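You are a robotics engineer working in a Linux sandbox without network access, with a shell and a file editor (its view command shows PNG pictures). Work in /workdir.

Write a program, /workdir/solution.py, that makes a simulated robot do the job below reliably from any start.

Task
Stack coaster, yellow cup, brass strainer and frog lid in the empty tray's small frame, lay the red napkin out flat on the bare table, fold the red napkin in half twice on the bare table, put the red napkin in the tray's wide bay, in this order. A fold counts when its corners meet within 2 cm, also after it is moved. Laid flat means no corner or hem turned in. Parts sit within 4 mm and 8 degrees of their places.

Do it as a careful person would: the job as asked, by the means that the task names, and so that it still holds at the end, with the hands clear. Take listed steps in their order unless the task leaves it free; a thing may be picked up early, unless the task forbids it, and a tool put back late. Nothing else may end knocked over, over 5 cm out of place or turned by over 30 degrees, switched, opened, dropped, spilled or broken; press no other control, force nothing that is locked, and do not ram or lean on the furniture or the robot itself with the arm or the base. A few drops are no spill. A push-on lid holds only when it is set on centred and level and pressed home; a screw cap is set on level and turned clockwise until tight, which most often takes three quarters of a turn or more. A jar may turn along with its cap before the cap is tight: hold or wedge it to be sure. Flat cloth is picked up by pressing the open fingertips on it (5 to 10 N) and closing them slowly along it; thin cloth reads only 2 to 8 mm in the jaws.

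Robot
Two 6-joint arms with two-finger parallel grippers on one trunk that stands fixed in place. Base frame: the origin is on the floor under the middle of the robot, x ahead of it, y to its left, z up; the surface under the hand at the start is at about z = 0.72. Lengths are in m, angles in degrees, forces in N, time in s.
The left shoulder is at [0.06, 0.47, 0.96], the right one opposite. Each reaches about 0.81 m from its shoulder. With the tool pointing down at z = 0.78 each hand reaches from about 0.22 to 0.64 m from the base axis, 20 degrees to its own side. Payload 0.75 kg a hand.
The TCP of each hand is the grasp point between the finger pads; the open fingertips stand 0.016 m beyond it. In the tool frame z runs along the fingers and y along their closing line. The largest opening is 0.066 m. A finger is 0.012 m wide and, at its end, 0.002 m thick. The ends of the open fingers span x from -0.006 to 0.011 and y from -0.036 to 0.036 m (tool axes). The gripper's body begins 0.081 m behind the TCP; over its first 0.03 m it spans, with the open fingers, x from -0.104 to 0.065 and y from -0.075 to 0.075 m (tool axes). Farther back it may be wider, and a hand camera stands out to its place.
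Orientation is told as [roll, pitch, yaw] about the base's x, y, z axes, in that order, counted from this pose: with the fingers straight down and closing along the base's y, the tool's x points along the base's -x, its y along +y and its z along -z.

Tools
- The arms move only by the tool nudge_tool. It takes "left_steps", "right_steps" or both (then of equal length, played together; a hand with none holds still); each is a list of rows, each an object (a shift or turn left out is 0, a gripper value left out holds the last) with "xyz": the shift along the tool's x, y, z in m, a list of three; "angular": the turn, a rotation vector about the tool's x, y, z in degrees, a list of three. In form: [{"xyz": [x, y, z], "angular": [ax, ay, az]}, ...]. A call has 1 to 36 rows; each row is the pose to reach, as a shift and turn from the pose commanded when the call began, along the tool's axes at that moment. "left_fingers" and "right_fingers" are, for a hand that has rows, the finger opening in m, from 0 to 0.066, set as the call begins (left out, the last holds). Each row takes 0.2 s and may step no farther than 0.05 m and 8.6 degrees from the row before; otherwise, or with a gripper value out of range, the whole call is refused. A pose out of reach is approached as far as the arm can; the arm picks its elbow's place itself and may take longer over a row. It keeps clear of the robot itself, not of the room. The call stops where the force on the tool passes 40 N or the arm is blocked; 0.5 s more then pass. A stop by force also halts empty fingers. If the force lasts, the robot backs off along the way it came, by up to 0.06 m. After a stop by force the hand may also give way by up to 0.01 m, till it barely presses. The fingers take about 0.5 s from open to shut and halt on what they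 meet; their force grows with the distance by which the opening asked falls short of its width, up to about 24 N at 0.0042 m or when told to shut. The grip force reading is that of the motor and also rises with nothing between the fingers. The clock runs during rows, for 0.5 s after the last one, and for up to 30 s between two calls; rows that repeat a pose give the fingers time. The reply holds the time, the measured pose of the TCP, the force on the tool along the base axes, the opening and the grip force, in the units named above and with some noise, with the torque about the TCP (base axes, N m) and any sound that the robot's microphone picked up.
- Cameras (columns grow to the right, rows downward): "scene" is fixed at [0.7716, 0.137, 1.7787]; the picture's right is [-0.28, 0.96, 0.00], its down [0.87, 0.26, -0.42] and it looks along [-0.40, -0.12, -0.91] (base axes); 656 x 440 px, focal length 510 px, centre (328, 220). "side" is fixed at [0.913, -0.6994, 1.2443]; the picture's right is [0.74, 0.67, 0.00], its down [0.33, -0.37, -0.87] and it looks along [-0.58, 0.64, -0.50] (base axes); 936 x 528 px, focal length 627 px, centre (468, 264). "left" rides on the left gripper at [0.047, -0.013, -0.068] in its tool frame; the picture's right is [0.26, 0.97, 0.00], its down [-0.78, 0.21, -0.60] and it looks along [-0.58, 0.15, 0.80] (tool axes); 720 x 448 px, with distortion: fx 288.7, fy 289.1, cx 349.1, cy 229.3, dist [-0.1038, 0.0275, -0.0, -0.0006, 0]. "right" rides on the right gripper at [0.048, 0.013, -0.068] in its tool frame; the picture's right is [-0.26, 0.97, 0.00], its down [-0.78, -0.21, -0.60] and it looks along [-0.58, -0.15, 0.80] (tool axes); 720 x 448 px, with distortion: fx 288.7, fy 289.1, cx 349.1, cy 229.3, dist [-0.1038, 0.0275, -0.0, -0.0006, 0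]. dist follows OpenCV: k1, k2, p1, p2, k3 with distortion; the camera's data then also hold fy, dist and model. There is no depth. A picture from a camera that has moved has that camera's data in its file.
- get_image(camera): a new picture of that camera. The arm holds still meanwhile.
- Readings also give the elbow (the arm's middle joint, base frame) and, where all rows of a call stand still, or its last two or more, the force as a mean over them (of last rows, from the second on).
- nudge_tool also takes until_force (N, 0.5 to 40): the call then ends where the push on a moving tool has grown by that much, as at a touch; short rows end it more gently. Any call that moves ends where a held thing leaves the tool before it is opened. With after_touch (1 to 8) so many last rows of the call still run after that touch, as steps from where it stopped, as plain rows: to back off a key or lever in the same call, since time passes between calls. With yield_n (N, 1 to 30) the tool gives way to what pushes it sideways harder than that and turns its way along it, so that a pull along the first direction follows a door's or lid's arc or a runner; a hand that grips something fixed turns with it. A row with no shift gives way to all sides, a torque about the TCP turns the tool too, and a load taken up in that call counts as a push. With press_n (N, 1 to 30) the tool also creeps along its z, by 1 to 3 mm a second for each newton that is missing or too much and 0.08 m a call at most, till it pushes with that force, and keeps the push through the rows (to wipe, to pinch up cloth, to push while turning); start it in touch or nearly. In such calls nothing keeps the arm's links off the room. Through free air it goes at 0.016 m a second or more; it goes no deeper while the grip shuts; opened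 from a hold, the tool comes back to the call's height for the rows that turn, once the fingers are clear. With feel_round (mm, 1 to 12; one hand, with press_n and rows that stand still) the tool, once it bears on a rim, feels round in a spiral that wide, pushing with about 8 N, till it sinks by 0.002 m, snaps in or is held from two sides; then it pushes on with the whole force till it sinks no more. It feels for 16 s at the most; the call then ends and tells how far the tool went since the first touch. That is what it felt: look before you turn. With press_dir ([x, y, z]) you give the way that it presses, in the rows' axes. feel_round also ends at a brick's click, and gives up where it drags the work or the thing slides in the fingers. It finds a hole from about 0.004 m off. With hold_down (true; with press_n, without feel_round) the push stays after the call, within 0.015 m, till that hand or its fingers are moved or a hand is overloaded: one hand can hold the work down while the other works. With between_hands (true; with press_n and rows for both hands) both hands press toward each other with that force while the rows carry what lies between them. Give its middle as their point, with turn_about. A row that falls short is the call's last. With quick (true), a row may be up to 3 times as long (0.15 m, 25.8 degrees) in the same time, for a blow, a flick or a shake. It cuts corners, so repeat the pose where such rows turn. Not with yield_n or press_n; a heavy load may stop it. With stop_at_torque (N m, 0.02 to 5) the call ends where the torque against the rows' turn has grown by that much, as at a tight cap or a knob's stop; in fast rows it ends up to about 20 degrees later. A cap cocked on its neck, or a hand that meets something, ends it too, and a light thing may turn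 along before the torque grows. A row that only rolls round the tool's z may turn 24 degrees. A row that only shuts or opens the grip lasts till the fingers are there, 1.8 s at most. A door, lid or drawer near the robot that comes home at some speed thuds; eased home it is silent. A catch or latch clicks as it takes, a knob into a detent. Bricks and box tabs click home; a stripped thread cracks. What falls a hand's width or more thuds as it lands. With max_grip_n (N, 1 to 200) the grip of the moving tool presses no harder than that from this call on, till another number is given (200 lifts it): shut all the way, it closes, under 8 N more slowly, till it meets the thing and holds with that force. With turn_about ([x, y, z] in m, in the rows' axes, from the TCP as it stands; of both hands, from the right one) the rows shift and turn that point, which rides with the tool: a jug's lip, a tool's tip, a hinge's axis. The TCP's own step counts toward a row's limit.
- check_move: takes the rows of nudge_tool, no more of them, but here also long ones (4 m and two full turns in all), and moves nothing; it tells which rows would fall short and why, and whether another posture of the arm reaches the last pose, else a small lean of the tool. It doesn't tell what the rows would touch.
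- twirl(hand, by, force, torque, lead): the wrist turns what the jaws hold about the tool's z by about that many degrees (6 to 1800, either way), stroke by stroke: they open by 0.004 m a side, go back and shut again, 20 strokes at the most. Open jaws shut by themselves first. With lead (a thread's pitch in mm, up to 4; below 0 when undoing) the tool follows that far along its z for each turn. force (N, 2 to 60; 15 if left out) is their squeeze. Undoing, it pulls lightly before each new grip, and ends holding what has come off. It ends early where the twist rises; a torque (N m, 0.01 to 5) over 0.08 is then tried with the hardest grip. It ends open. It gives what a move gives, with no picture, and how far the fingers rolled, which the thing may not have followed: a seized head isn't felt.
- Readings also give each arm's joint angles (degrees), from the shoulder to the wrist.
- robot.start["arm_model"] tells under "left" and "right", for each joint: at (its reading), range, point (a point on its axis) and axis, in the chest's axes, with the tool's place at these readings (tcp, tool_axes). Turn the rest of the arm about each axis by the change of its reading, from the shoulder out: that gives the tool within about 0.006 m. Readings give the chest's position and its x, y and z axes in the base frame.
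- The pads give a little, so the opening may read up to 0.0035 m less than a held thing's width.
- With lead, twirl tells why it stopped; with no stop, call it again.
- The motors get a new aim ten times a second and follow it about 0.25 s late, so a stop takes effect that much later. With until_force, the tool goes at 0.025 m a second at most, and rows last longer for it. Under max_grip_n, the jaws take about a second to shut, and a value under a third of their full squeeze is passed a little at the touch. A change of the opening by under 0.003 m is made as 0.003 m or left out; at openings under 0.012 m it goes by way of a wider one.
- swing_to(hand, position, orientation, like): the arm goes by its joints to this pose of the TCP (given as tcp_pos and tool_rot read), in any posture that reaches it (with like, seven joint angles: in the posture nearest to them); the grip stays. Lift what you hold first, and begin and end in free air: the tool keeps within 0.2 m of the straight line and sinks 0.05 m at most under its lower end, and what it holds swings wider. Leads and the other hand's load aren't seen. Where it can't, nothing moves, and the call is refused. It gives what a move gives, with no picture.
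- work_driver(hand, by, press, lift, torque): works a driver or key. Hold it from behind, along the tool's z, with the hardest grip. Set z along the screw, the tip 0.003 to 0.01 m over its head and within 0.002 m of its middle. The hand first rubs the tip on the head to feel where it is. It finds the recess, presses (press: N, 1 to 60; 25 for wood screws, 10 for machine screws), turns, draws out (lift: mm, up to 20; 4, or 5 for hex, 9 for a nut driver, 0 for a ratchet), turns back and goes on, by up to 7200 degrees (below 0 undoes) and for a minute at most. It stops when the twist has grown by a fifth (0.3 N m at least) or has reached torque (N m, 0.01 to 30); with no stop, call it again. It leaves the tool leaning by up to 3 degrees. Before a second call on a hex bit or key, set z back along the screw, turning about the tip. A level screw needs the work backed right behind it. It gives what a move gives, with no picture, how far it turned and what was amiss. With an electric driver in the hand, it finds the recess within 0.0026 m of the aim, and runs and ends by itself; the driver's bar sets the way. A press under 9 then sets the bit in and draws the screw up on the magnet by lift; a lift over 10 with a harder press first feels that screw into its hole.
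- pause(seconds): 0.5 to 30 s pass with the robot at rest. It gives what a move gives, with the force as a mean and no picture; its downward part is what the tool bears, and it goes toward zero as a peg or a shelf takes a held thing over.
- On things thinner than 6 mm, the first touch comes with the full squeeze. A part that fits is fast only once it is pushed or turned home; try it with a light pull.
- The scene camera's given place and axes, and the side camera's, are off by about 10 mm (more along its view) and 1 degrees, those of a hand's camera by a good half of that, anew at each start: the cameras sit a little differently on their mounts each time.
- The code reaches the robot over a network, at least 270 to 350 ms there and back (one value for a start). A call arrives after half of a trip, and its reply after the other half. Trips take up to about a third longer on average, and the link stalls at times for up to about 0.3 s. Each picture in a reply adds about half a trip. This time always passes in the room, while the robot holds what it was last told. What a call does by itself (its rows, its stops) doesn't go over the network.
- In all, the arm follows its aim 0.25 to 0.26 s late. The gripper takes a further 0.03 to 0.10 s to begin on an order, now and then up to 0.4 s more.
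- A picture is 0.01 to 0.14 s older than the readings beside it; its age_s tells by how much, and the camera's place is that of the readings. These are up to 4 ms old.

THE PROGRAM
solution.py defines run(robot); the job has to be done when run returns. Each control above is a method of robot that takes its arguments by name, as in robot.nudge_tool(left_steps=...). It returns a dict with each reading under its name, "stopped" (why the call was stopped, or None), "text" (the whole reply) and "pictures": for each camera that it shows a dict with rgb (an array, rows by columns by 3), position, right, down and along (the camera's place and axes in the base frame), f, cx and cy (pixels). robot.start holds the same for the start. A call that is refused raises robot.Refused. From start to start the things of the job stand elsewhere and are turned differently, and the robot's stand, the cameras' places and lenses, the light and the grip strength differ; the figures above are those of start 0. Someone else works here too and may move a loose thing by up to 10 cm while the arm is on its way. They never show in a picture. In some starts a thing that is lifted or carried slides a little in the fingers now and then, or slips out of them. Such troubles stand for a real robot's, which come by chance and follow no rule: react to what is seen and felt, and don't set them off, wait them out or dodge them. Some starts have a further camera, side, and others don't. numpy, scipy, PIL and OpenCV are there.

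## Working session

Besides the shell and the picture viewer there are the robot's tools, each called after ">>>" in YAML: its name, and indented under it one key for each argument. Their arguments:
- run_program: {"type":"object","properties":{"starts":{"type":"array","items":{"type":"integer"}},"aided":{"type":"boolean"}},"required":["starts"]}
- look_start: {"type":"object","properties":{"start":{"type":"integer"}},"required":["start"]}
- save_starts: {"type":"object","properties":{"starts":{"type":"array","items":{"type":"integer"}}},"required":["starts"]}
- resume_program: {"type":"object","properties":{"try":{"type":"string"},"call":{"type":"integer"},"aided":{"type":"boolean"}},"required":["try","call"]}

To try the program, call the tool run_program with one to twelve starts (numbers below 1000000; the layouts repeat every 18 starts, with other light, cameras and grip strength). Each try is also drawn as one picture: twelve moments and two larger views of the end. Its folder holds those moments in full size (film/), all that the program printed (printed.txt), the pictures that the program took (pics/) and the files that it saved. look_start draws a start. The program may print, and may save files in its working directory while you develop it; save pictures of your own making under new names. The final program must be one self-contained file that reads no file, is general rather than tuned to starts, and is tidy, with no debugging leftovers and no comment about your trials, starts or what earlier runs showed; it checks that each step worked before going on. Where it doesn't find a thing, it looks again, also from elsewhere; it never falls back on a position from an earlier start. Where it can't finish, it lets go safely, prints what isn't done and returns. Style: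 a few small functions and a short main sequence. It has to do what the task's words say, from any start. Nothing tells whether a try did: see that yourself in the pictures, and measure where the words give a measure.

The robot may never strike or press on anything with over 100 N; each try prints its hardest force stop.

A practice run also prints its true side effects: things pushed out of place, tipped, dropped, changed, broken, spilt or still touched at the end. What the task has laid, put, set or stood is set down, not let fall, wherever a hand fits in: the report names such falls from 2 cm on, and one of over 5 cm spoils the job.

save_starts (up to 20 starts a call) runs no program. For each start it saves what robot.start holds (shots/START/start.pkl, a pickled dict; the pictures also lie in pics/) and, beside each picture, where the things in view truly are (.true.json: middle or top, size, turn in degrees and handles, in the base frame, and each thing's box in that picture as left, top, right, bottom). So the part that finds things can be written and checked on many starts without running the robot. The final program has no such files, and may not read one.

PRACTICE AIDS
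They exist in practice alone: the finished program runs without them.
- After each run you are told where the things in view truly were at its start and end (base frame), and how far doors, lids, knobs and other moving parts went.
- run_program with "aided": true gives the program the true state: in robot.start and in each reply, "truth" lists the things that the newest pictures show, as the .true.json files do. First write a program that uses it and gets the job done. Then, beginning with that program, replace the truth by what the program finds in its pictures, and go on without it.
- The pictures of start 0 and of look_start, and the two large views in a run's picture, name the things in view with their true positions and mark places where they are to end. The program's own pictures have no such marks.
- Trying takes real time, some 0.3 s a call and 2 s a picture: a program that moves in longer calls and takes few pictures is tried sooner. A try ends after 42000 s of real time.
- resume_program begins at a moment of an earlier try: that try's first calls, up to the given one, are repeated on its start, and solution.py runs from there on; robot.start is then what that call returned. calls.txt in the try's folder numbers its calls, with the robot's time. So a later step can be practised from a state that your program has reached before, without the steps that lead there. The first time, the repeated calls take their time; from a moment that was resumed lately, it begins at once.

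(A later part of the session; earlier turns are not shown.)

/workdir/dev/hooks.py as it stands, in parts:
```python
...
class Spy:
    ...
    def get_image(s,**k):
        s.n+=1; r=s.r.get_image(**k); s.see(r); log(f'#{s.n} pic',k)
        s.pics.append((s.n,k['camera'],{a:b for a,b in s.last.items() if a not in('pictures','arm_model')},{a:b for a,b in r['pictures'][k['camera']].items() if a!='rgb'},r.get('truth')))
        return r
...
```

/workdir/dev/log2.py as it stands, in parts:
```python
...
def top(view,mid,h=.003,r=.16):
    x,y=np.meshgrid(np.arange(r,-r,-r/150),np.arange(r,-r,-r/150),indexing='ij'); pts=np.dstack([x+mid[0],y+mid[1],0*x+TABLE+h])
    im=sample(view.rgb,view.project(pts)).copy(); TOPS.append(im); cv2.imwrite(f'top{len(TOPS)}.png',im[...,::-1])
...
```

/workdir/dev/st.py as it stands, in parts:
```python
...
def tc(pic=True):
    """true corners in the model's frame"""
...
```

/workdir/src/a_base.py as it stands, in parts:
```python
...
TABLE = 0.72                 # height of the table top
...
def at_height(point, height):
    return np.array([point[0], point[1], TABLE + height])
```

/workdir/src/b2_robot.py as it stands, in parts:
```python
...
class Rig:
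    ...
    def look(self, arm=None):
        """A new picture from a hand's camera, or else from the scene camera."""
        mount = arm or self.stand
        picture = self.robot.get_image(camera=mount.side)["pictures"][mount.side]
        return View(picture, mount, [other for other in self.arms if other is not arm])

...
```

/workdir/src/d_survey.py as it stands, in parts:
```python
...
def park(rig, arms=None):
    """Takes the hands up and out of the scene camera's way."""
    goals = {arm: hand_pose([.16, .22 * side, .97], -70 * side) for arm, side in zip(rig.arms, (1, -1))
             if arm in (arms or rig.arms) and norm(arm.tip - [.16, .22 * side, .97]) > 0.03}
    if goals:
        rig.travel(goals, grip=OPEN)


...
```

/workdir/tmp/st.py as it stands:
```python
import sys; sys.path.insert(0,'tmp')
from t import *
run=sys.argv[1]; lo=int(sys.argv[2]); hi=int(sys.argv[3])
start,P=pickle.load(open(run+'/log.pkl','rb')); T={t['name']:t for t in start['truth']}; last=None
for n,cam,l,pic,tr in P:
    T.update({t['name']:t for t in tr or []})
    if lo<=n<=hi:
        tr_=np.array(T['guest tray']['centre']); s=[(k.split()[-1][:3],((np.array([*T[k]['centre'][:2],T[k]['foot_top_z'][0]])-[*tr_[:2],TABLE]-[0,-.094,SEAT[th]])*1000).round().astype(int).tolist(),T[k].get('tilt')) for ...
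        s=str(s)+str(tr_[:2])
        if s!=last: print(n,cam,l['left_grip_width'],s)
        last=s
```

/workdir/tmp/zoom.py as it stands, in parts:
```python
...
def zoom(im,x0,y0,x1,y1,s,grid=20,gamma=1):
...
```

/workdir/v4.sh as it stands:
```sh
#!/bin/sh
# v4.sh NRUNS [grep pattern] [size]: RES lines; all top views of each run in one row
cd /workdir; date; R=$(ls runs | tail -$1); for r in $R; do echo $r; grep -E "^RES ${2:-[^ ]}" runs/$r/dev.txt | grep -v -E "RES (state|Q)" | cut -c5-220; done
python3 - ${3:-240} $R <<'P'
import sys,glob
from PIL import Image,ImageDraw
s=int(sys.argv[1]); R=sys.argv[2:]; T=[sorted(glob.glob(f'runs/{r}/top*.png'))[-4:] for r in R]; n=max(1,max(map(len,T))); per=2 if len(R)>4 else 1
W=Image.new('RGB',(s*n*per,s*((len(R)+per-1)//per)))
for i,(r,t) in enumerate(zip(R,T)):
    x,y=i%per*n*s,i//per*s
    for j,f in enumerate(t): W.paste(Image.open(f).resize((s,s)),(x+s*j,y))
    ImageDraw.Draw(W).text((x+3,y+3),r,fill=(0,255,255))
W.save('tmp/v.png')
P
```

```bash
cd /workdir && ./v4.sh 12 '(P|laid|F1|F2|SQ|STOW|Trouble|Error|[a-z_]+ Trouble)' 200 | cut -c1-200
```

```text
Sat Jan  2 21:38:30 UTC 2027
160_start54
P {'y1': 0.045, 'mode': 'drag', 'bite': 0.026, 'bf': -0.004, 'bn': 0.002, 'in': 0.02}
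laid [260, 261, 258, 266] true [267, 267, 266, 267] [1, 16, 4, 7] (0.92, 0.737)
F1 True T-B left [8, 13, 7] right [17, 23, 4] B [119, 133, 5] [105, -145, 4]
F2 1 165 diag [-88, 60, -1, 30] fan [-42, 32, -41, 51] z [1, 1, 1, 5] [95, 5]
SQ True 3D 187 xy 187 diag [-103, 72, -16, 47] fan [-35, 34, -53, 55] z [1, 6, 1, 15]
STOW True 3D 195 xy 194 diag [-56, 89, -100, 67] fan [7, 9, -39, 23] z [17, 13, 1, 23] at [-2, -29] box [-138, -86] [67, 114] (0.29, 0.765)
160_start55
P {'y1': -0.045, 'mode': 'drag', 'bite': 0.026, 'bf': -0.0, 'bn': 0.0, 'in': 0.026}
laid [264, 261, 263, 270] true [269, 268, 267, 273] [5, 9, 7, 5] (0.93, 0.732)
F1 True T-B left [5, 8, 3] right [7, 12, 10] B [122, 135, 4] [115, -143, 2]
F2 1 29 diag [-2, 3, 1, -2] fan [-4, 12, -17, 8] z [1, 1, 2, 14] [113, 58]
SQ True 3D 17 xy 16 diag [-3, 5, 0, -2] fan [0, 2, -9, 7] z [6, 1, 11, 17]
STOW True 3D 23 xy 10 diag [-5, 3, 0, 1] fan [3, 2, -6, 0] z [16, 11, 11, 34] at [68, -72] box [-54, -73] [77, 71] (0.21, 0.761)
160_start56
P {'y1': -0.045, 'mode': 'drag', 'bite': 0.026, 'bf': -0.0, 'bn': 0.0, 'in': 0.02}
lay_out Trouble the napkin does not lie flat
Trouble the napkin does not lie flat
160_start57
P {'y1': 0.045, 'mode': 'hang', 'bite': 0.021, 'bf': -0.0, 'bn': 0.0, 'in': 0.026}
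laid [264, 250, 258, 271] true [261, 258, 267, 275] [19, 1, 1, 3] (0.94, 0.739)
F1 True T-B left [-4, -11, 9] right [7, -4, 0] B [125, 152, 1] [123, -127, 1]
F2 1 26 diag [9, -14, -4, 9] fan [-7, 5, -4, 5] z [6, 1, 4, 1] [105, 50]
SQ True 3D 159 xy 159 diag [36, -107, 30, 41] fan [-22, 47, -14, -11] z [16, 2, 10, 2]
STOW True 3D 192 xy 192 diag [43, -131, 38, 51] fan [-27, 53, -17, -9] z [20, 1, 16, 10] at [43, -33] box [-67, -76] [73, 130] (0.27, 0.766)
160_start58
P {'y1': -0.045, 'mode': 'drag', 'bite': 0.026, 'bf': -0.0, 'bn': 0.0, 'in': 0.02}
laid [257, 247, 262, 266] true [268, 265, 264, 275] [6, 1, 3, 2] (0.92, 0.735)
F1 True T-B left [7, -17, 2] right [6, -15, -4] B [114, 142, 1] [92, -134, 5]
fold_again Trouble no clear way for the arms
Trouble no clear way for the arms
160_start59
P {'y1': 0.045, 'mode': 'drag', 'bite': 0.026, 'bf': -0.0, 'bn': 0.0, 'in': 0.026}
laid [263, 250, 266, 272] true [262, 255, 272, 273] [22, 1, 6, 2] (0.93, 0.742)
F1 True T-B left [1, -11, 7] right [4, -6, 3] B [122, 150, 1] [123, -130, 4]
F2 1 26 diag [5, -4, -4, 3] fan [-7, 14, -12, 5] z [10, 1, 5, 9] [113, 57]
SQ True 3D 17 xy 14 diag [1, -5, -3, 7] fan [-2, 4, -7, 4] z [17, 1, 7, 15]
STOW True 3D 15 xy 8 diag [2, -2, -3, 2] fan [1, 0, -3, 2] z [24, 10, 14, 25] at [67, -79] box [-57, -80] [82, 53] (0.24, 0.759)
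160_start60
P {'y1': 0.045, 'mode': 'drag', 'bite': 0.021, 'bf': -0.0, 'bn': 0.0, 'in': 0.026}
laid [268, 259, 274, 272] true [273, 261, 277, 275] [13, 11, 3, 1] (0.97, 0.733)
F1 True T-B left [-2, -10, 4] right [4, -6, 3] B [131, 147, 1] [120, -130, 1]
fold_again Trouble no clear way for the arms
Trouble no clear way for the arms
160_start61
P {'y1': 0.045, 'mode': 'hang', 'bite': 0.021, 'bf': -0.004, 'bn': 0.002, 'in': 0.026}
laid [252, 243, 267, 270] true [266, 259, 273, 275] [15, 1, 7, 2] (0.91, 0.735)
F1 True T-B left [2, 0, 8] right [22, -3, 2] B [126, 133, 1] [107, -141, 3]
F2 1 95 diag [-28, 8, -1, 21] fan [-11, 10, -45, 47] z [1, 1, 8, 6] [111, 42]
SQ True 3D 175 xy 175 diag [-43, -63, 2, 104] fan [-14, 38, -8, -16] z [1, 3, 1, 5]
STOW True 3D 265 xy 265 diag [17, -103, -48, 134] fan [-84, 91, 22, -29] z [7, 1, 13, 8] at [-16, 35] box [-128, -80] [58, 172] (0.36, 0.77)
160_start62
P {'y1': 0.045, 'mode': 'hang', 'bite': 0.021, 'bf': -0.0, 'bn': 0.0, 'in': 0.026}
laid [261, 248, 265, 271] true [259, 256, 268, 276] [19, 1, 5, 4] (0.93, 0.739)
F1 True T-B left [1, -6, 9] right [4, -5, 0] B [121, 143, 1] [119, -133, 5]
F2 1 79 diag [-34, 8, -15, 42] fan [-4, 14, -29, 19] z [1, 1, 1, 4] [102, 23]
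SQ True 3D 187 xy 187 diag [-5, -78, -16, 99] fan [-15, 48, -17, -16] z [5, 1, 8, 6]
STOW True 3D 248 xy 247 diag [-1, -64, -88, 153] fan [-112, 57, 57, -3] z [10, 1, 10, 18] at [-36, 29] box [-127, -81] [69, 139] (0.35, 0.768)
160_start63
P {'y1': -0.045, 'mode': 'hang', 'bite': 0.021, 'bf': -0.0, 'bn': 0.0, 'in': 0.02}
laid [265, 258, 261, 265] true [273, 269, 264, 271] [10, 1, 2, 10] (0.95, 0.731)
F1 True T-B left [3, -12, 10] right [12, 0, 3] B [126, 144, 1] [115, -136, 7]
fold_again Trouble no clear way for the arms
Trouble no clear way for the arms
160_start64
P {'y1': -0.045, 'mode': 'drag', 'bite': 0.021, 'bf': -0.0, 'bn': 0.0, 'in': 0.02}
Trouble cannot find the strainer
160_start65
P {'y1': -0.045, 'mode': 'drag', 'bite': 0.026, 'bf': -0.0, 'bn': 0.0, 'in': 0.026}
lay_out Trouble the napkin does not lie flat
Trouble the napkin does not lie flat
```

View /workdir/tmp/v.png

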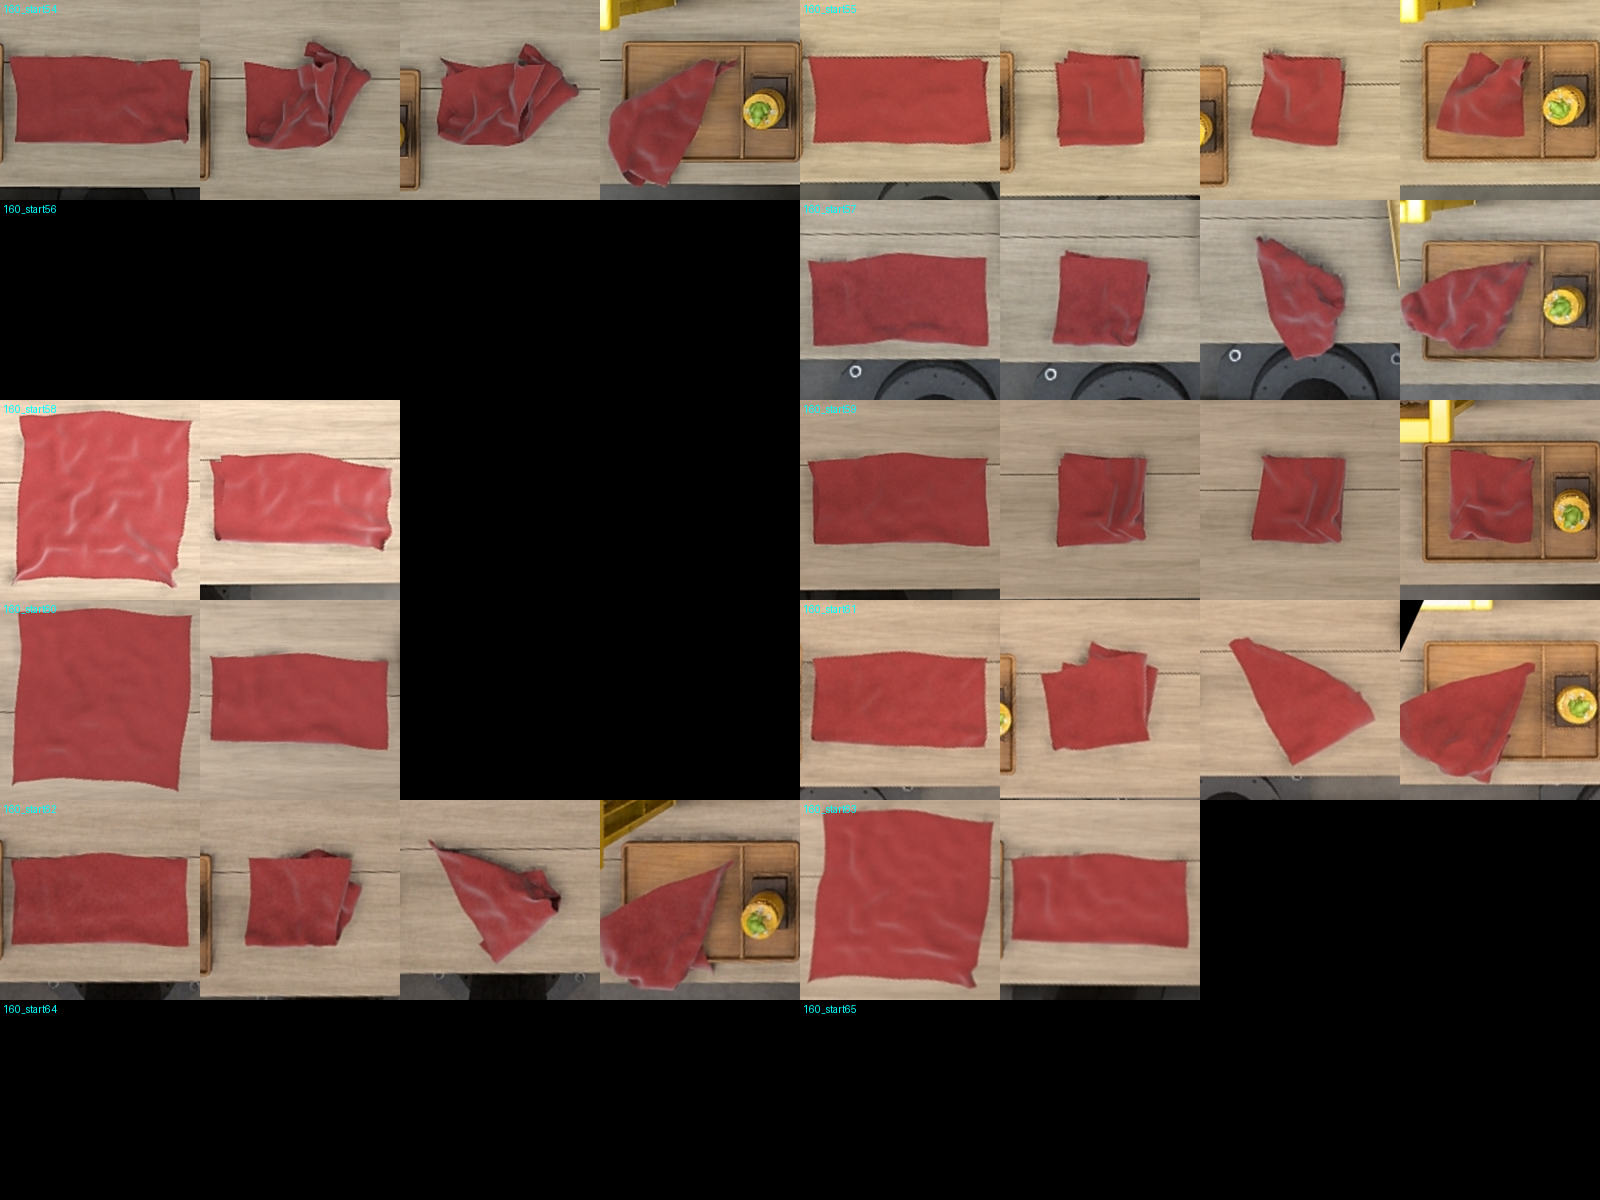

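```bash
cd /workdir && for s in 54 61 62 55 57 59; do echo == $s; sed -n '/RES state t1/,/RES state t2/p' runs/160_start$s/dev.txt | grep '^RES' | grep -v state | cut -c5-220; done
```

```text
== 54
 overview 0.0363 [137, 291] 0 0.91 [134, 270, 109, 289] (0.5, 0.755)
 ends 1 0 [[-140, -12], [136, 12]] [] rim [16] 64
 ends 2 3 [[-144, 0], [152, 0]] [[-140, 1, 4], [-116, 16, 8], [138, -9, 5], [152, -2, 12]] rim [8] 84
 grips [10 35] [0, 103]
 before [139, 152, -139, -116]
pinch [7.7, 2.4] hand [-3, 9] z [1, -4] moved [-23, -39, 21, 20] now [119, 117, -115, -93]
 down [0.36  0.056] [107] ['hd-263 t13>50', 'hd-261 t34>78']
F2 1 165 diag [-88, 60, -1, 30] fan [-42, 32, -41, 51] z [1, 1, 1, 5] [95, 5]
== 61
 overview 0.0383 [151, 277] -1 0.92 [125, 270, 138, 271] (0.53, 0.735)
 ends 1 0 [[-140, 0], [136, 0]] [] rim [4] 129
 ends 2 3 [[-136, 0], [144, 0]] [[-133, 2, 5], [-130, -20, 3], [144, -3, 1], [144, -1, 9]] rim [8] 123
 grips [10 35] [3, 111]
 before [143, 143, -132, -133]
pinch [6.3, 3.0] hand [-3, 6] z [-2, -4] moved [-2, -27, 10, 25] now [144, 119, -119, -105]
 down [0.36  0.048] [113] ['hd-265 t15>48', 'hd-263 t35>79']
F2 1 95 diag [-28, 8, -1, 21] fan [-11, 10, -45, 47] z [1, 1, 8, 6] [111, 42]
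== 62
 overview 0.0377 [145, 282] -1 0.92 [132, 277, 134, 277] (0.51, 0.734)
 ends 1 0 [[-139, -1], [139, 1]] [] rim [2] 134
 ends 2 3 [[-140, 5], [140, -5]] [[-140, 4, 5], [-135, -1, 5], [135, -1, 10], [141, -2, 1]] rim [9] 124
 grips [10 35] [0, 105]
 before [141, 135, -135, -140]
pinch [9.0, 3.2] hand [-7, 9] z [-1, -6] moved [-30, -32, 8, 17] now [118, 110, -120, -116]
 down [0.36  0.056] [112] ['hd-261 t12>55', 'hd-260 t34>79']
F2 1 79 diag [-34, 8, -15, 42] fan [-4, 14, -29, 19] z [1, 1, 1, 4] [102, 23]
== 55
 overview 0.0368 [138, 289] 0 0.92 [134, 277, 123, 282] (0.5, 0.738)
 ends 1 0 [[-141, -1], [141, 1]] [] rim [5] 124
 ends 2 3 [[-144, 0], [144, 0]] [[-143, -1, 2], [-131, 5, 12], [135, -5, 4], [143, 0, 7]] rim [3] 122
 grips [ 5 35] [1, 99]
 before [135, 143, -142, -130]
pinch [8.8, 2.9] hand [-3, 5] z [0, -3] moved [-27, -29, 14, 16] now [112, 117, -125, -110]
 down [0.36  0.047] [97] ['hd-265 t12>27', 'hd-263 t34>79']
F2 1 29 diag [-2, 3, 1, -2] fan [-4, 12, -17, 8] z [1, 1, 2, 14] [113, 58]
== 57
 overview 0.0372 [146, 285] 0 0.9 [130, 273, 136, 279] (0.51, 0.745)
 ends 1 0 [[-139, -1], [139, 1]] [] rim [-13] 228
 ends 2 3 [[-143, 1], [143, -1]] [[-139, 3, 1], [-135, -4, 1], [133, -4, 10], [144, 0, 1]] rim [10] 122
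 grips [ 0 35] [0, 91]
 before [145, 134, -134, -138]
pinch [8.5, 3.1] hand [-4, 5] z [-1, -2] moved [-29, -31, 19, 21] now [120, 106, -112, -113]
 down [0.36  0.046] [78] ['hd-263 t12>-4', 'hd-262 t35>77']
F2 1 26 diag [9, -14, -4, 9] fan [-7, 5, -4, 5] z [6, 1, 4, 1] [105, 50]
== 59
 overview 0.0376 [145, 289] -1 0.89 [129, 275, 136, 280] (0.51, 0.734)
 ends 1 0 [[-140, -1], [140, 1]] [] rim [0] 100
 ends 2 3 [[-144, 4], [144, -4]] [[-141, 2, 7], [-134, -2, 4], [135, -1, 8], [146, -2, 1]] rim [10] 124
 grips [ 0 30] [0, 104]
 before [146, 135, -134, -140]
pinch [6.8, 3.2] hand [-4, 6] z [1, -3] moved [-36, -41, 15, 20] now [113, 97, -115, -116]
 down [0.36  0.046] [93] ['hd-263 t13>-2', 'hd-263 t30>72']
F2 1 26 diag [5, -4, -4, 3] fan [-7, 14, -12, 5] z [10, 1, 5, 9] [113, 57]
```

```bash
cd /workdir && for s in 58 60 63; do echo == $s; sed -n '/RES state t1/,$p' runs/160_start$s/dev.txt | grep -E '^RES|ease' | grep -v state | tail -9 | cut -c1-200; done
```

```text
== 58
   ease 11.0 ['hd-95 t13>-123', 'hd-97 t11>24']
   ease 7.3 ['hd-95 t18>-147', 'hd-97 t11>25']
   ease 4.3 ['hd-104 t23>-28', 'hd-97 t15>46']
   ease 12.7 ['hd-106 t19>-36', 'hd-98 t16>27']
   ease 0.0 ['hd-0 t26>-4', 'hd-1 t2>50']
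   ease 0.4 ['hd-0 t26>-4', 'hd-1 t4>67']
RES  STRAIN 181.9 ['hd-123 t65>99', 'hd-106 t35>23']
RES fold_again Trouble no clear way for the arms
RES Trouble no clear way for the arms
== 60
   ease 33.5 ['hd-99 t36>-71', 'hd-95 t19>-22']
   ease 23.2 ['hd-97 t33>-70', 'hd-95 t18>-16']
   ease 34.8 ['hd-108 t33>-67', 'hd-95 t19>-18']
   ease 29.7 ['hd-95 t30>-65', 'hd-96 t18>-4']
   ease 0.2 ['hd-0 t37>-3', 'hd-0 t11>9']
   ease 0.2 ['hd-0 t37>-3', 'hd-0 t11>11']
RES  STRAIN 187.6 ['hd-117 t60>100', 'hd-112 t40>17']
RES fold_again Trouble no clear way for the arms
RES Trouble no clear way for the arms
== 63
   ease 6.2 ['hd-103 t25>-49', 'hd-96 t14>33']
   ease 11.4 ['hd-112 t19>-33', 'hd-97 t19>32']
   ease 8.3 ['hd-100 t19>-56', 'hd-96 t17>31']
   ease 18.5 ['hd-135 t34>-33', 'hd-96 t16>19']
   ease 0.0 ['hd0 t36>-2', 'hd1 t4>169']
   ease 0.3 ['hd0 t36>-3', 'hd1 t5>158']
RES  STRAIN 226.7 ['hd-135 t56>80', 'hd-149 t60>-8']
RES fold_again Trouble no clear way for the arms
RES Trouble no clear way for the arms
```

```bash
cd /workdir && sed -n '/RES state t1/,/RES state t2/p' runs/160_start62/dev.txt | grep -E '^#|RES' | cut -c1-150 | tail -42; ls runs/160_start62/pics | tail -40 | grep png | tr '\n' ' '; cat pin.sh tmp/zoom.py
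```

```text
#264 pic {'camera': 'right'}
RES  ends 1 0 [[-139, -1], [139, 1]] [] rim [2] 134
RES  ends 2 3 [[-140, 5], [140, -5]] [[-140, 4, 5], [-135, -1, 5], [135, -1, 10], [141, -2, 1]] rim [9] 124
RES  grips [10 35] [0, 105]
#265 t=508.5 rt=798 14 {'max_grip_n': 200, 'left_fingers': 0.056, 'right_fingers': 0.056} l:[0.437, 0.0282, 0.7769][0.2, -8.1, 3.0] F[0.6, -1.5, 4.2] 
RES  before [141, 135, -135, -140]
#266 t=509.6 rt=798 1 {} r:[0.3307, 0.0244, 0.7757][1.1, -36.0, -3.3] F[-3.3, -10.1, 2.0] w0.0562  
#267 t=511.2 rt=801 4 {} r:[0.3307, 0.0245, 0.7453][1.0, -35.9, -3.3] F[-2.5, -8.1, 4.1] w0.0562  
#268 t=512.7 rt=807 3 {'press_n': 10, 'press_dir': [0.5731297967639372, 0.0040129449618451765, 0.8194547774795514]} r:[0.3324, 0.0272, 0.7393][1.4, -3
#269 t=514.0 rt=813 2 {} r:[0.324, 0.0194, 0.7634][0.3, -35.1, -2.3] F[4.0, 10.7, -6.6] w0.0562  
#270 t=515.5 rt=814 3 {} r:[0.3269, 0.0243, 0.751][1.6, -36.0, -3.9] F[-2.9, -7.3, 3.0] w0.0562  
#271 t=517.0 rt=817 3 {'press_n': 10, 'press_dir': [0.5748106043490322, -0.004104393661172457, 0.8182761899753498]} r:[0.3272, 0.0255, 0.7398][1.9, -3
#272 t=518.1 rt=821 1 {} l:[0.4381, 0.0288, 0.7675][-0.9, -8.3, 3.3] F[8.0, -9.9, -3.6] w0.0562  
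#273 t=519.8 rt=827 4 {} l:[0.4395, 0.0259, 0.7435][-1.5, -8.9, 3.2] F[-7.3, 9.1, 2.4] w0.0562  
#274 t=521.3 rt=834 3 {'press_n': 10, 'press_dir': [0.1794063922952308, 0.00651404166746583, 0.9837534821614431]} l:[0.4418, 0.023, 0.7397][-1.9, -9.3
#275 t=522.5 rt=841 2 {} l:[0.4306, 0.0364, 0.7562][-0.1, -7.7, 3.4] F[8.3, -12.7, -5.6] w0.0562  
#276 t=524.0 rt=845 3 {} l:[0.4365, 0.0316, 0.7473][-1.7, -8.7, 3.8] F[-6.8, 9.3, 3.9] w0.0562  
#277 t=525.5 rt=849 3 {'press_n': 10, 'press_dir': [0.17595506438932035, 0.010381943588967575, 0.9843434515264812]} l:[0.4382, 0.0302, 0.7395][-2.0, -
#278 t=526.7 rt=854 2 {} l:[0.4349, 0.0307, 0.7629][-1.2, -8.7, 3.5] F[10.1, -12.0, -5.9] w0.0562  
#279 t=528.2 rt=858 3 {} l:[0.4337, 0.033, 0.7438][-0.7, -8.6, 3.2] F[-6.0, 6.6, 2.8] w0.0562  
#280 t=529.7 rt=864 3 {'press_n': 10, 'press_dir': [0.1736427939348949, -0.0068347187164243565, 0.9847849850269609]} l:[0.4362, 0.0302, 0.7394][-1.3, 
#281 t=531.0 rt=871 2 {} l:[0.434, 0.0333, 0.7557][-0.1, -7.5, 3.3] F[1.6, -1.3, -5.8] w0.0562  
#282 t=532.4 rt=877 3 {} l:[0.4387, 0.0274, 0.7471][-1.3, -8.6, 3.6] F[-7.7, 10.3, 2.8] w0.0562  
#283 t=533.9 rt=884 3 {'press_n': 10, 'press_dir': [0.17428970064517355, 0.0033573957179020737, 0.9846886960572917]} l:[0.4404, 0.0254, 0.7394][-1.7, 
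#284 t=535.6 rt=893 2 {'press_n': 10, 'press_dir': [0.3889402028967576, -0.0010748266370072756, 0.9212623748516517], 'left_fingers': 0.044, 'right_fin
#285 t=537.8 rt=904 2 {'press_n': 10, 'press_dir': [0.3889402028967576, -0.0010748266370072756, 0.9212623748516517], 'left_fingers': 0.0321, 'right_fi
#286 t=539.9 rt=912 2 {'press_n': 10, 'press_dir': [0.3889402028967576, -0.0010748266370072756, 0.9212623748516517], 'left_fingers': 0.020199999999999
#287 t=545.8 rt=944 1 {'left_fingers': 0.0, 'right_fingers': 0.0} l:[0.4445, 0.0218, 0.7394][-2.8, -10.3, 4.0] F[-3.0, 5.9, 11.6] w0.009 r:[0.3338, 0.
#288 pic {'camera': 'side'}
RES pinch [9.0, 3.2] hand [-7, 9] z [-1, -6] moved [-30, -32, 8, 17] now [118, 110, -120, -116]
#289 t=556.6 rt=1022 2 {} l:[0.4354, 0.0291, 0.7486][-1.3, -8.8, 3.6] F[7.6, -9.5, -5.7] w0.0086 r:[0.3298, 0.0248, 0.7511][1.4, -35.9, -3.5] F[4.1, 1
#290 t=559.1 rt=1034 8 {} l:[0.4445, 0.0197, 0.8753][-4.5, -10.3, 3.6] F[3.1, -4.1, -4.6] w0.0086 r:[0.3333, 0.0338, 0.8735][3.9, -37.2, -4.8] F[1.3, 
#291 t=565.2 rt=1062 25 {} l:[0.5391, 0.1077, 0.8812][-28.4, -4.7, 105.3] F[-9.4, 9.8, 0.3] w0.0079 r:[0.5426, -0.0083, 0.875][-18.6, -32.9, 105.8] F[
#292 t=571.5 rt=1094 26 {} l:[0.355, 0.1129, 0.7562][-7.5, -8.0, 102.6] F[7.0, -8.0, -5.1] w0.0079 r:[0.3519, -0.0066, 0.7554][-12.6, -30.8, 104.3] F[
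RES  down [0.36  0.056] [112] ['hd-261 t12>55', 'hd-260 t34>79']
#293 t=572.8 rt=1100 1 {'left_fingers': 0.025, 'right_fingers': 0.025} l:[0.3539, 0.1117, 0.7561][-7.1, -7.8, 102.7] F[6.8, -8.4, -6.0] w0.0252 r:[0.3
#294 t=574.5 rt=1106 4 {} l:[0.3424, 0.1113, 0.7856][-6.6, -7.6, 102.3] F[6.5, -8.1, -5.4] w0.0252 r:[0.3391, -0.0089, 0.7809][-12.4, -30.7, 104.0] F[
#295 t=575.8 rt=1107 2 {} l:[0.3422, 0.1101, 0.8355][-6.6, -7.5, 102.0] F[1.6, -1.0, -4.9] w0.0252 r:[0.34, -0.0088, 0.8303][-12.5, -30.5, 104.0] F[0.
#296 pic {'camera': 'side'}
RES F2 1 79 diag [-34, 8, -15, 42] fan [-4, 14, -29, 19] z [1, 1, 1, 4] [102, 23]
#297 t=577.5 rt=1109 1 {} l:[0.3423, 0.1099, 0.8361][-6.6, -7.5, 102.0] F[0.6, -0.6, -5.4] w0.0252 r:[0.3401, -0.0088, 0.8308][-12.6, -30.4, 104.2] F[
RES state t2 297
296_scene.png 298_left.png 299_right.png 301_left.png 302_right.png 327_side.png 336_side.png 341_scene.png 342_scene.png 345_left.png 354_side.png 362_side.png 363_side.png 367_scene.png 368_scene.png 371_left.png 377_side.png 387_side.png 389_scene.png 390_side.png #!/bin/sh
# pin.sh RUN N: calls of the N-th pinch
awk -v n=$2 '/RES +grips/{k++} k==n{print} k==n&&/RES +pinch/{exit}' /workdir/runs/$1/dev.txt | grep -E "press_n|fingers': 0.0,|RES +(pinch|landed)" | sed -e 's/rt=[0-9]* //' -e "s/'press_dir': \[[^]]*\]/pd/" -e "s/\['left_mean.*//" -e "s/'left_fingers': [0-9.]*, 'right_fingers'/w/" | cut -c1-230
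import sys,cv2,numpy as np
def zoom(im,x0,y0,x1,y1,s,grid=20,gamma=1):
    c=cv2.resize(im[y0:y1,x0:x1],None,fx=s,fy=s,interpolation=cv2.INTER_CUBIC)
    if gamma!=1: c=(255*(c/255.)**gamma).astype(np.uint8)
    if grid:
      for x in range((x0//grid+1)*grid,x1,grid):
        X=int((x-x0+.5)*s); cv2.line(c,(X,0),(X,8),(0,255,0)); cv2.putText(c,str(x),(X-12,20),0,0.35,(0,255,0))
      for y in range((y0//grid+1)*grid,y1,grid):
        Y=int((y-y0+.5)*s); cv2.line(c,(0,Y),(8,Y),(0,255,0)); cv2.putText(c,str(y),(10,Y+4),0,0.35,(0,255,0))
    return c
if __name__=='__main__':
    a=sys.argv
    cv2.imwrite('/workdir/tmp/v.png',zoom(cv2.imread(a[1]),*map(int,a[2:6]),float(a[6]),gamma=float(a[7]) if len(a)>7 else 1))
```

```bash
cd /workdir && cat tmp/mont.py | head -20; ls runs/160_start62/film | head -30; P=runs/160_start62/pics; python3 tmp/mont.py 2 800 $P/327_side.png $P/336_side.png $P/345_left.png $P/301_left.png
```

```text
import sys,cv2,numpy as np,glob,os
def mont(files,out,cols=2,w=720):
    ims=[]
    for f in files:
        im=cv2.imread(f) if isinstance(f,str) else f
        h=int(w*448/720); s=min(w/im.shape[1],h/im.shape[0])
        im=cv2.resize(im,None,fx=s,fy=s,interpolation=cv2.INTER_AREA if s<1 else cv2.INTER_CUBIC)
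        c=np.zeros((h,w,3),np.uint8); c[:min(h,im.shape[0]),:min(w,im.shape[1])]=im[:h,:w]
        if isinstance(f,str): cv2.putText(c,os.path.basename(f)[:-4],(5,18),0,0.55,(0,255,0),2)
        ims.append(c)
    while len(ims)%cols: ims.append(ims[0]*0)
    cv2.imwrite(out,np.vstack([np.hstack(ims[i:i+cols]) for i in range(0,len(ims),cols)]))
if __name__=='__main__':
    mont(sys.argv[3:],'/workdir/tmp/v.png',int(sys.argv[1]),int(sys.argv[2]))
00_0s.png
01_46s.png
02_92s.png
03_154s.png
04_223s.png
05_311s.png
06_377s.png
07_445s.png
08_495s.png
09_590s.png
10_642s.png
11_691s.png
```

View /workdir/tmp/v.png

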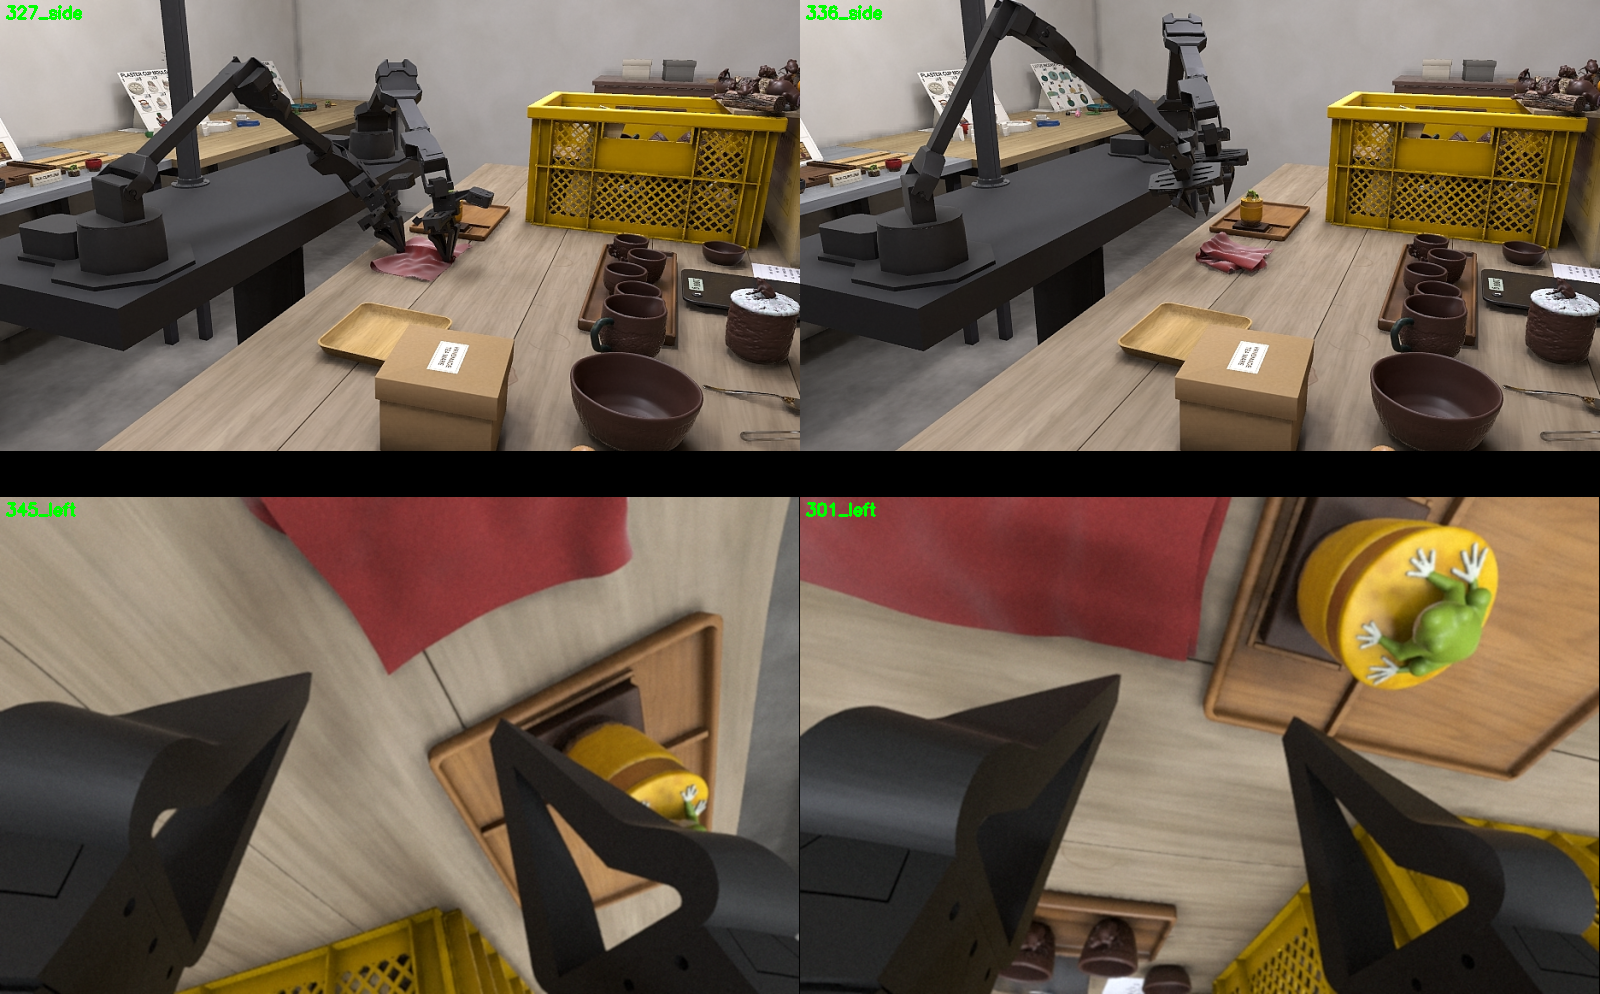

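```bash
cd /workdir && cat dev/x23.py; grep "RES state" runs/160_start{54,55,57,58,59,60,61,62,63}/dev.txt | awk '{printf "%s %s %s | ", substr($1,6,11),$3,$4}'; python3 - <<'E'
import cv2,numpy as np,sys
sys.path.insert(0,'tmp')
from zoom import zoom
P='runs/160_start62/pics/'
a=zoom(cv2.imread(P+'327_side.png'),400,220,600,350,4,0); b=zoom(cv2.imread(P+'336_side.png'),400,220,600,350,4,0)
cv2.imwrite('tmp/v.png',np.hstack([a,b]))
E
```

```text
# stepwise draw of tent 2
def inline(rig,name):
    c=tc(); L,R_=rig.left.tip,rig.right.tip; u=unit((L-R_)*[1,1,0]); f=np.cross(u,UP)
    log('RES',name,'span',mm([norm(L-R_)]),'z',mm([L[2]-TABLE,R_[2]-TABLE]),[mm([(p-L)@f,(p-L)@u,p[2]-TABLE]) for p in c[HAS['o1']]],[show(x.pose) for x in rig.arms])
def draw_down(rig, way, ends, pull=0.0):
    pull=pull or P.get('pull2',0.)
    line = rig.left.tip - rig.right.tip
    inline(rig,'pinched')
    held = {arm: shifted(arm.pose, unit(line) * pull * side) for arm, side in zip(rig.arms, (1, -1))}
    (ahead, height, tilt), yaw, end = way[0], heading(line) - 90, easiest_end(rig, held, way, ends)
    first, last = at_height(rig.right.tip + line / 2, height), end + [ahead, 0, height]
    rig.steer(lifted(held, .03), give=RIDGE, speed=0.08); inline(rig,'up3')
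    rig.steer(lifted(held, .08), give=RIDGE, speed=0.08); inline(rig,'up8')
    rig.steer(lifted(held, height - .005), give=RIDGE, speed=0.08); inline(rig,'hang')
    rig.steer(*[carried(held, first + (last - first) * share ** 2, yaw * (1 - share), tilt * share)
                for share in (.25, .5, .75, 1)], give=RIDGE, speed=0.1); inline(rig,'over')
    for st in draw_stations(held, end, way[1:]):
        rig.steer(st, give=RIDGE, speed=0.06); inline(rig,'draw')
    DBG('down', end)
    kept = has_cloth(*rig.arms)
    rig.stay(rig.arms, grip=.025); inline(rig,'open')
    rig.steer({arm: shifted(arm.pose, [-.012, 0, .03]) for arm in rig.arms}, speed=0.05)
    rig.steer(lifted(now(rig.arms), .05), give=FREE); park(rig); top(rig.look(),end+[.06,0,0],.01,.12)
    return kept
160_start54 stacked 130 | 160_start54 laid 178 | 160_start54 t1 210 | 160_start54 t2 249 | 160_start54 sq 267 | 160_start54 stowed 293 | 160_start55 stacked 133 | 160_start55 laid 182 | 160_start55 t1 217 | 160_start55 t2 253 | 160_start55 sq 271 | 160_start55 stowed 296 | 160_start57 stacked 202 | 160_start57 laid 265 | 160_start57 t1 297 | 160_start57 t2 341 | 160_start57 sq 364 | 160_start57 stowed 394 | 160_start58 stacked 165 | 160_start58 laid 227 | 160_start58 t1 262 | 160_start59 stacked 140 | 160_start59 laid 201 | 160_start59 t1 239 | 160_start59 t2 275 | 160_start59 sq 293 | 160_start59 stowed 320 | 160_start60 stacked 152 | 160_start60 laid 215 | 160_start60 t1 244 | 160_start61 stacked 196 | 160_start61 laid 258 | 160_start61 t1 293 | 160_start61 t2 326 | 160_start61 sq 348 | 160_start61 stowed 375 | 160_start62 stacked 161 | 160_start62 laid 223 | 160_start62 t1 255 | 160_start62 t2 297 | 160_start62 sq 322 | 160_start62 stowed 348 | 160_start63 stacked 222 | 160_start63 laid 289 | 160_start63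 t1 324 | 
```

View /workdir/tmp/v.png

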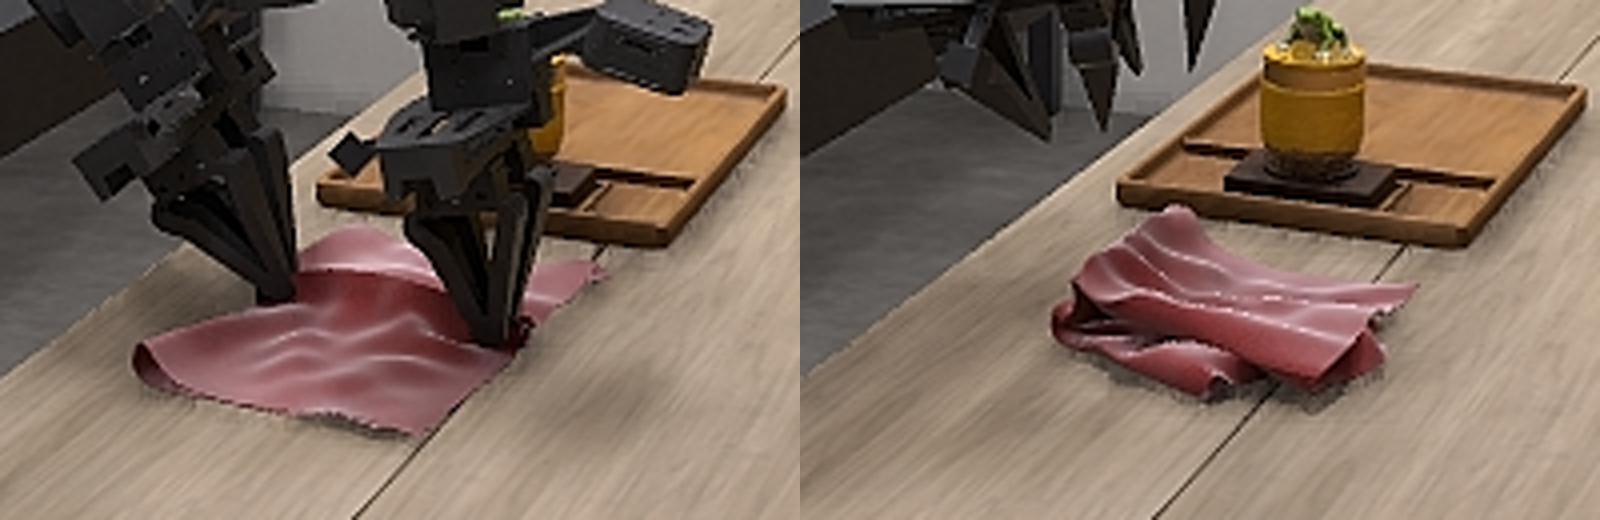

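```bash
cd /workdir && sed -i 's/(ahead, height, tilt), yaw, end = way\[0\], heading(line) - 90,/(ahead, height, tilt), yaw, end = way[0], wrap(heading(line) - 90),/' src/h_fold.py dev/x23.py && python3 - <<'E'
s=open('dev/x23.py').read()
s=s.replace("def inline(rig,name):\n    c=tc();","""FILM=[]
def film(rig,name):
    try: p=SPY[0].get_image(camera='side')['pictures']['side']
    except Exception: p=SPY[0].get_image(camera='scene')['pictures']['scene']
    m=(rig.left.tip+rig.right.tip)/2; m=at_height(m,min(.06,(m[2]-TABLE)/2+.01)); d=m-np.array(p['position']); z=d@p['along']
    u,v=p['cx']+p['f']*(d@p['right'])/z,p['cy']+p['f']*(d@p['down'])/z; r=p['f']*.17/z
    M=np.array([[160/r,0,160-u*160/r],[0,160/r,125-v*160/r]]); im=cv2.warpAffine(np.ascontiguousarray(p['rgb'][...,::-1]),M,(320,250),flags=cv2.INTER_CUBIC)
    cv2.putText(im,name,(3,14),0,.5,(0,255,0)); FILM.append(im); L=FILM+[im*0]*(-len(FILM)%5)
    cv2.imwrite('film.jpg',np.vstack([np.hstack(L[i:i+5]) for i in range(0,len(L),5)]))
def inline(rig,name):
    film(rig,name); c=tc(False);""")
s=s.replace("park(rig); top(rig.look(),end+[.06,0,0],.01,.12)","inline(rig,'clear'); park(rig); top(rig.look(),end+[.06,0,0],.01,.12)").replace("; inline(rig,'up3')","").replace("; inline(rig,'open')","")
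open('dev/x23.py','w').write(s)
E
./build.sh dev/st.py dev/log2.py dev/x21.py dev/x23.py; echo "{'stop':'t2','in':.026}" > dev/q.txt
```

```text
1845 solution.py
```

>>> resume_program:
  try: "runs/160_start62"
  call: 255
  aided: true

```text
start 62: the program ran to its end; ended at 599 s after 54 calls; force stops 0; side effects: none; picture: runs/161_start62/film.png
truly, at the start (base frame, m): wooden coaster middle [0.657, 0.248, 0.728], turned 128.0 degrees; yellow guest cup middle [0.572, 0.064, 0.745], turned -68.0 degrees; brass strainer middle [0.431, 0.086, 0.736], turned 15.0 degrees; frog lid middle [0.372, -0.037, 0.737], turned 28.0 degrees; red napkin middle [0.461, -0.353, 0.738], its own corners [[0.388, -0.277, 0.749], [0.378, -0.414, 0.748], [0.536, -0.43, 0.725], [0.537, -0.28, 0.73]], 31% lying open; bare table top [0.493, 0.04, 0.72], turned -90.0 degrees; tray's wide bay top [0.385, 0.364, 0.726], turned -90.0 degrees; guest tray middle [0.385, 0.32, 0.728], turned -90.0 degrees; bamboo dish middle [0.464, -0.354, 0.731], turned -92.0 degrees; spare wooden slat middle [0.691, 0.385, 0.886], turned -90.0 degrees; white tea cup middle [0.702, 0.458, 0.872], turned 145.0 degrees
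truly, at the end (base frame, m): wooden coaster middle [0.384, 0.226, 0.734], turned -89.0 degrees; yellow guest cup middle [0.384, 0.225, 0.765], turned -106.0 degrees; brass strainer middle [0.385, 0.225, 0.784], turned 21.0 degrees; frog lid middle [0.385, 0.224, 0.811], turned 79.0 degrees; red napkin middle [0.403, 0.052, 0.728], its own corners [[0.48, 0.099, 0.729], [0.478, 0.113, 0.73], [0.464, 0.138, 0.723], [0.454, 0.109, 0.721]], 29% lying open; bare table top [0.493, 0.04, 0.72], turned -90.0 degrees; tray's wide bay top [0.385, 0.364, 0.726], turned -90.0 degrees; guest tray middle [0.385, 0.32, 0.728], turned -90.0 degrees; bamboo dish middle [0.464, -0.354, 0.731], turned -92.0 degrees
truly, parts that move: tea scale tare button slides from 0 (shut) to 2 (open) mm: -0 at the start, -0 to -0 on the way, -0 at the end
```

```bash
cd /workdir; ls runs | tail -2; grep '^RES' runs/161_start62/dev.txt | cut -c5-220; cp runs/161_start62/film.jpg tmp/f.jpg
```

```text
160_start65
161_start62
Q {'stop':'t2','in':.026}
P {'stop': 't2', 'in': 0.026}
 overview 0.0377 [145, 284] -1 0.91 [132, 277, 136, 275] (0.51, 0.734)
 ends 1 0 [[-140, -1], [140, 1]] [] rim [3] 129
 ends 2 3 [[-141, 3], [141, -3]] [[-140, 2, 5], [-135, -2, 5], [135, -1, 10], [141, -2, 1]] rim [9] 123
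 grips [10 35] [0, 105]
 before [141, 135, -135, -140]
pinch [2.9, 3.6] hand [-6, 10] z [-1, -6] moved [-29, -42, 9, 19] now [118, 99, -120, -115]
pinched span [105] z [3, 2] [[-119, 3, 1], [-101, 5, 8], [121, 2, 5], [114, 18, 3]] ['hd1 t12>-8', 'hd1 t36>4']
up8 span [104] z [83, 83] [[-71, 11, 1], [-52, 11, 5], [78, 8, 5], [64, 27, 1]] ['hd1 t12>-9', 'hd1 t36>4']
hang span [103] z [137, 137] [[-5, 2, 9], [-17, -3, 29], [19, 4, 15], [38, 30, 37]] ['hd1 t12>-9', 'hd1 t36>4']
over span [103] z [149, 145] [[10, 8, 23], [-1, 0, 39], [32, 14, 37], [50, 39, 64]] ['hd-260 t31>24', 'hd-261 t39>73']
draw span [106] z [114, 116] [[11, -2, 1], [-10, -6, 4], [42, 4, 4], [36, 32, 21]] ['hd-261 t30>26', 'hd-261 t39>74']
draw span [105] z [88, 84] [[57, -5, 1], [40, 7, 1], [75, 8, 1], [53, 31, 1]] ['hd-261 t19>38', 'hd-261 t36>81']
draw span [106] z [76, 74] [[86, -19, 7], [56, 5, 1], [95, 5, 10], [77, 30, 2]] ['hd-261 t19>38', 'hd-260 t36>81']
draw span [105] z [53, 54] [[105, -8, 9], [78, 3, 1], [105, 6, 11], [89, 31, 1]] ['hd-261 t16>41', 'hd-260 t37>74']
draw span [105] z [24, 26] [[122, -11, 8], [96, -1, 1], [121, 3, 10], [106, 28, 1]] ['hd-261 t11>52', 'hd-260 t35>78']
 down [0.36  0.056] [105] ['hd-261 t11>52', 'hd-260 t35>78']
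clear span [103] z [104, 103] [[136, -10, 9], [110, 0, 1], [134, 4, 10], [121, 29, 3]] ['hd-261 t10>49', 'hd-260 t34>78']
F2 1 42 diag [-3, -15, 5, 13] fan [-19, 7, -8, 20] z [9, 1, 10, 3] [114, 59]
state t2 309
```

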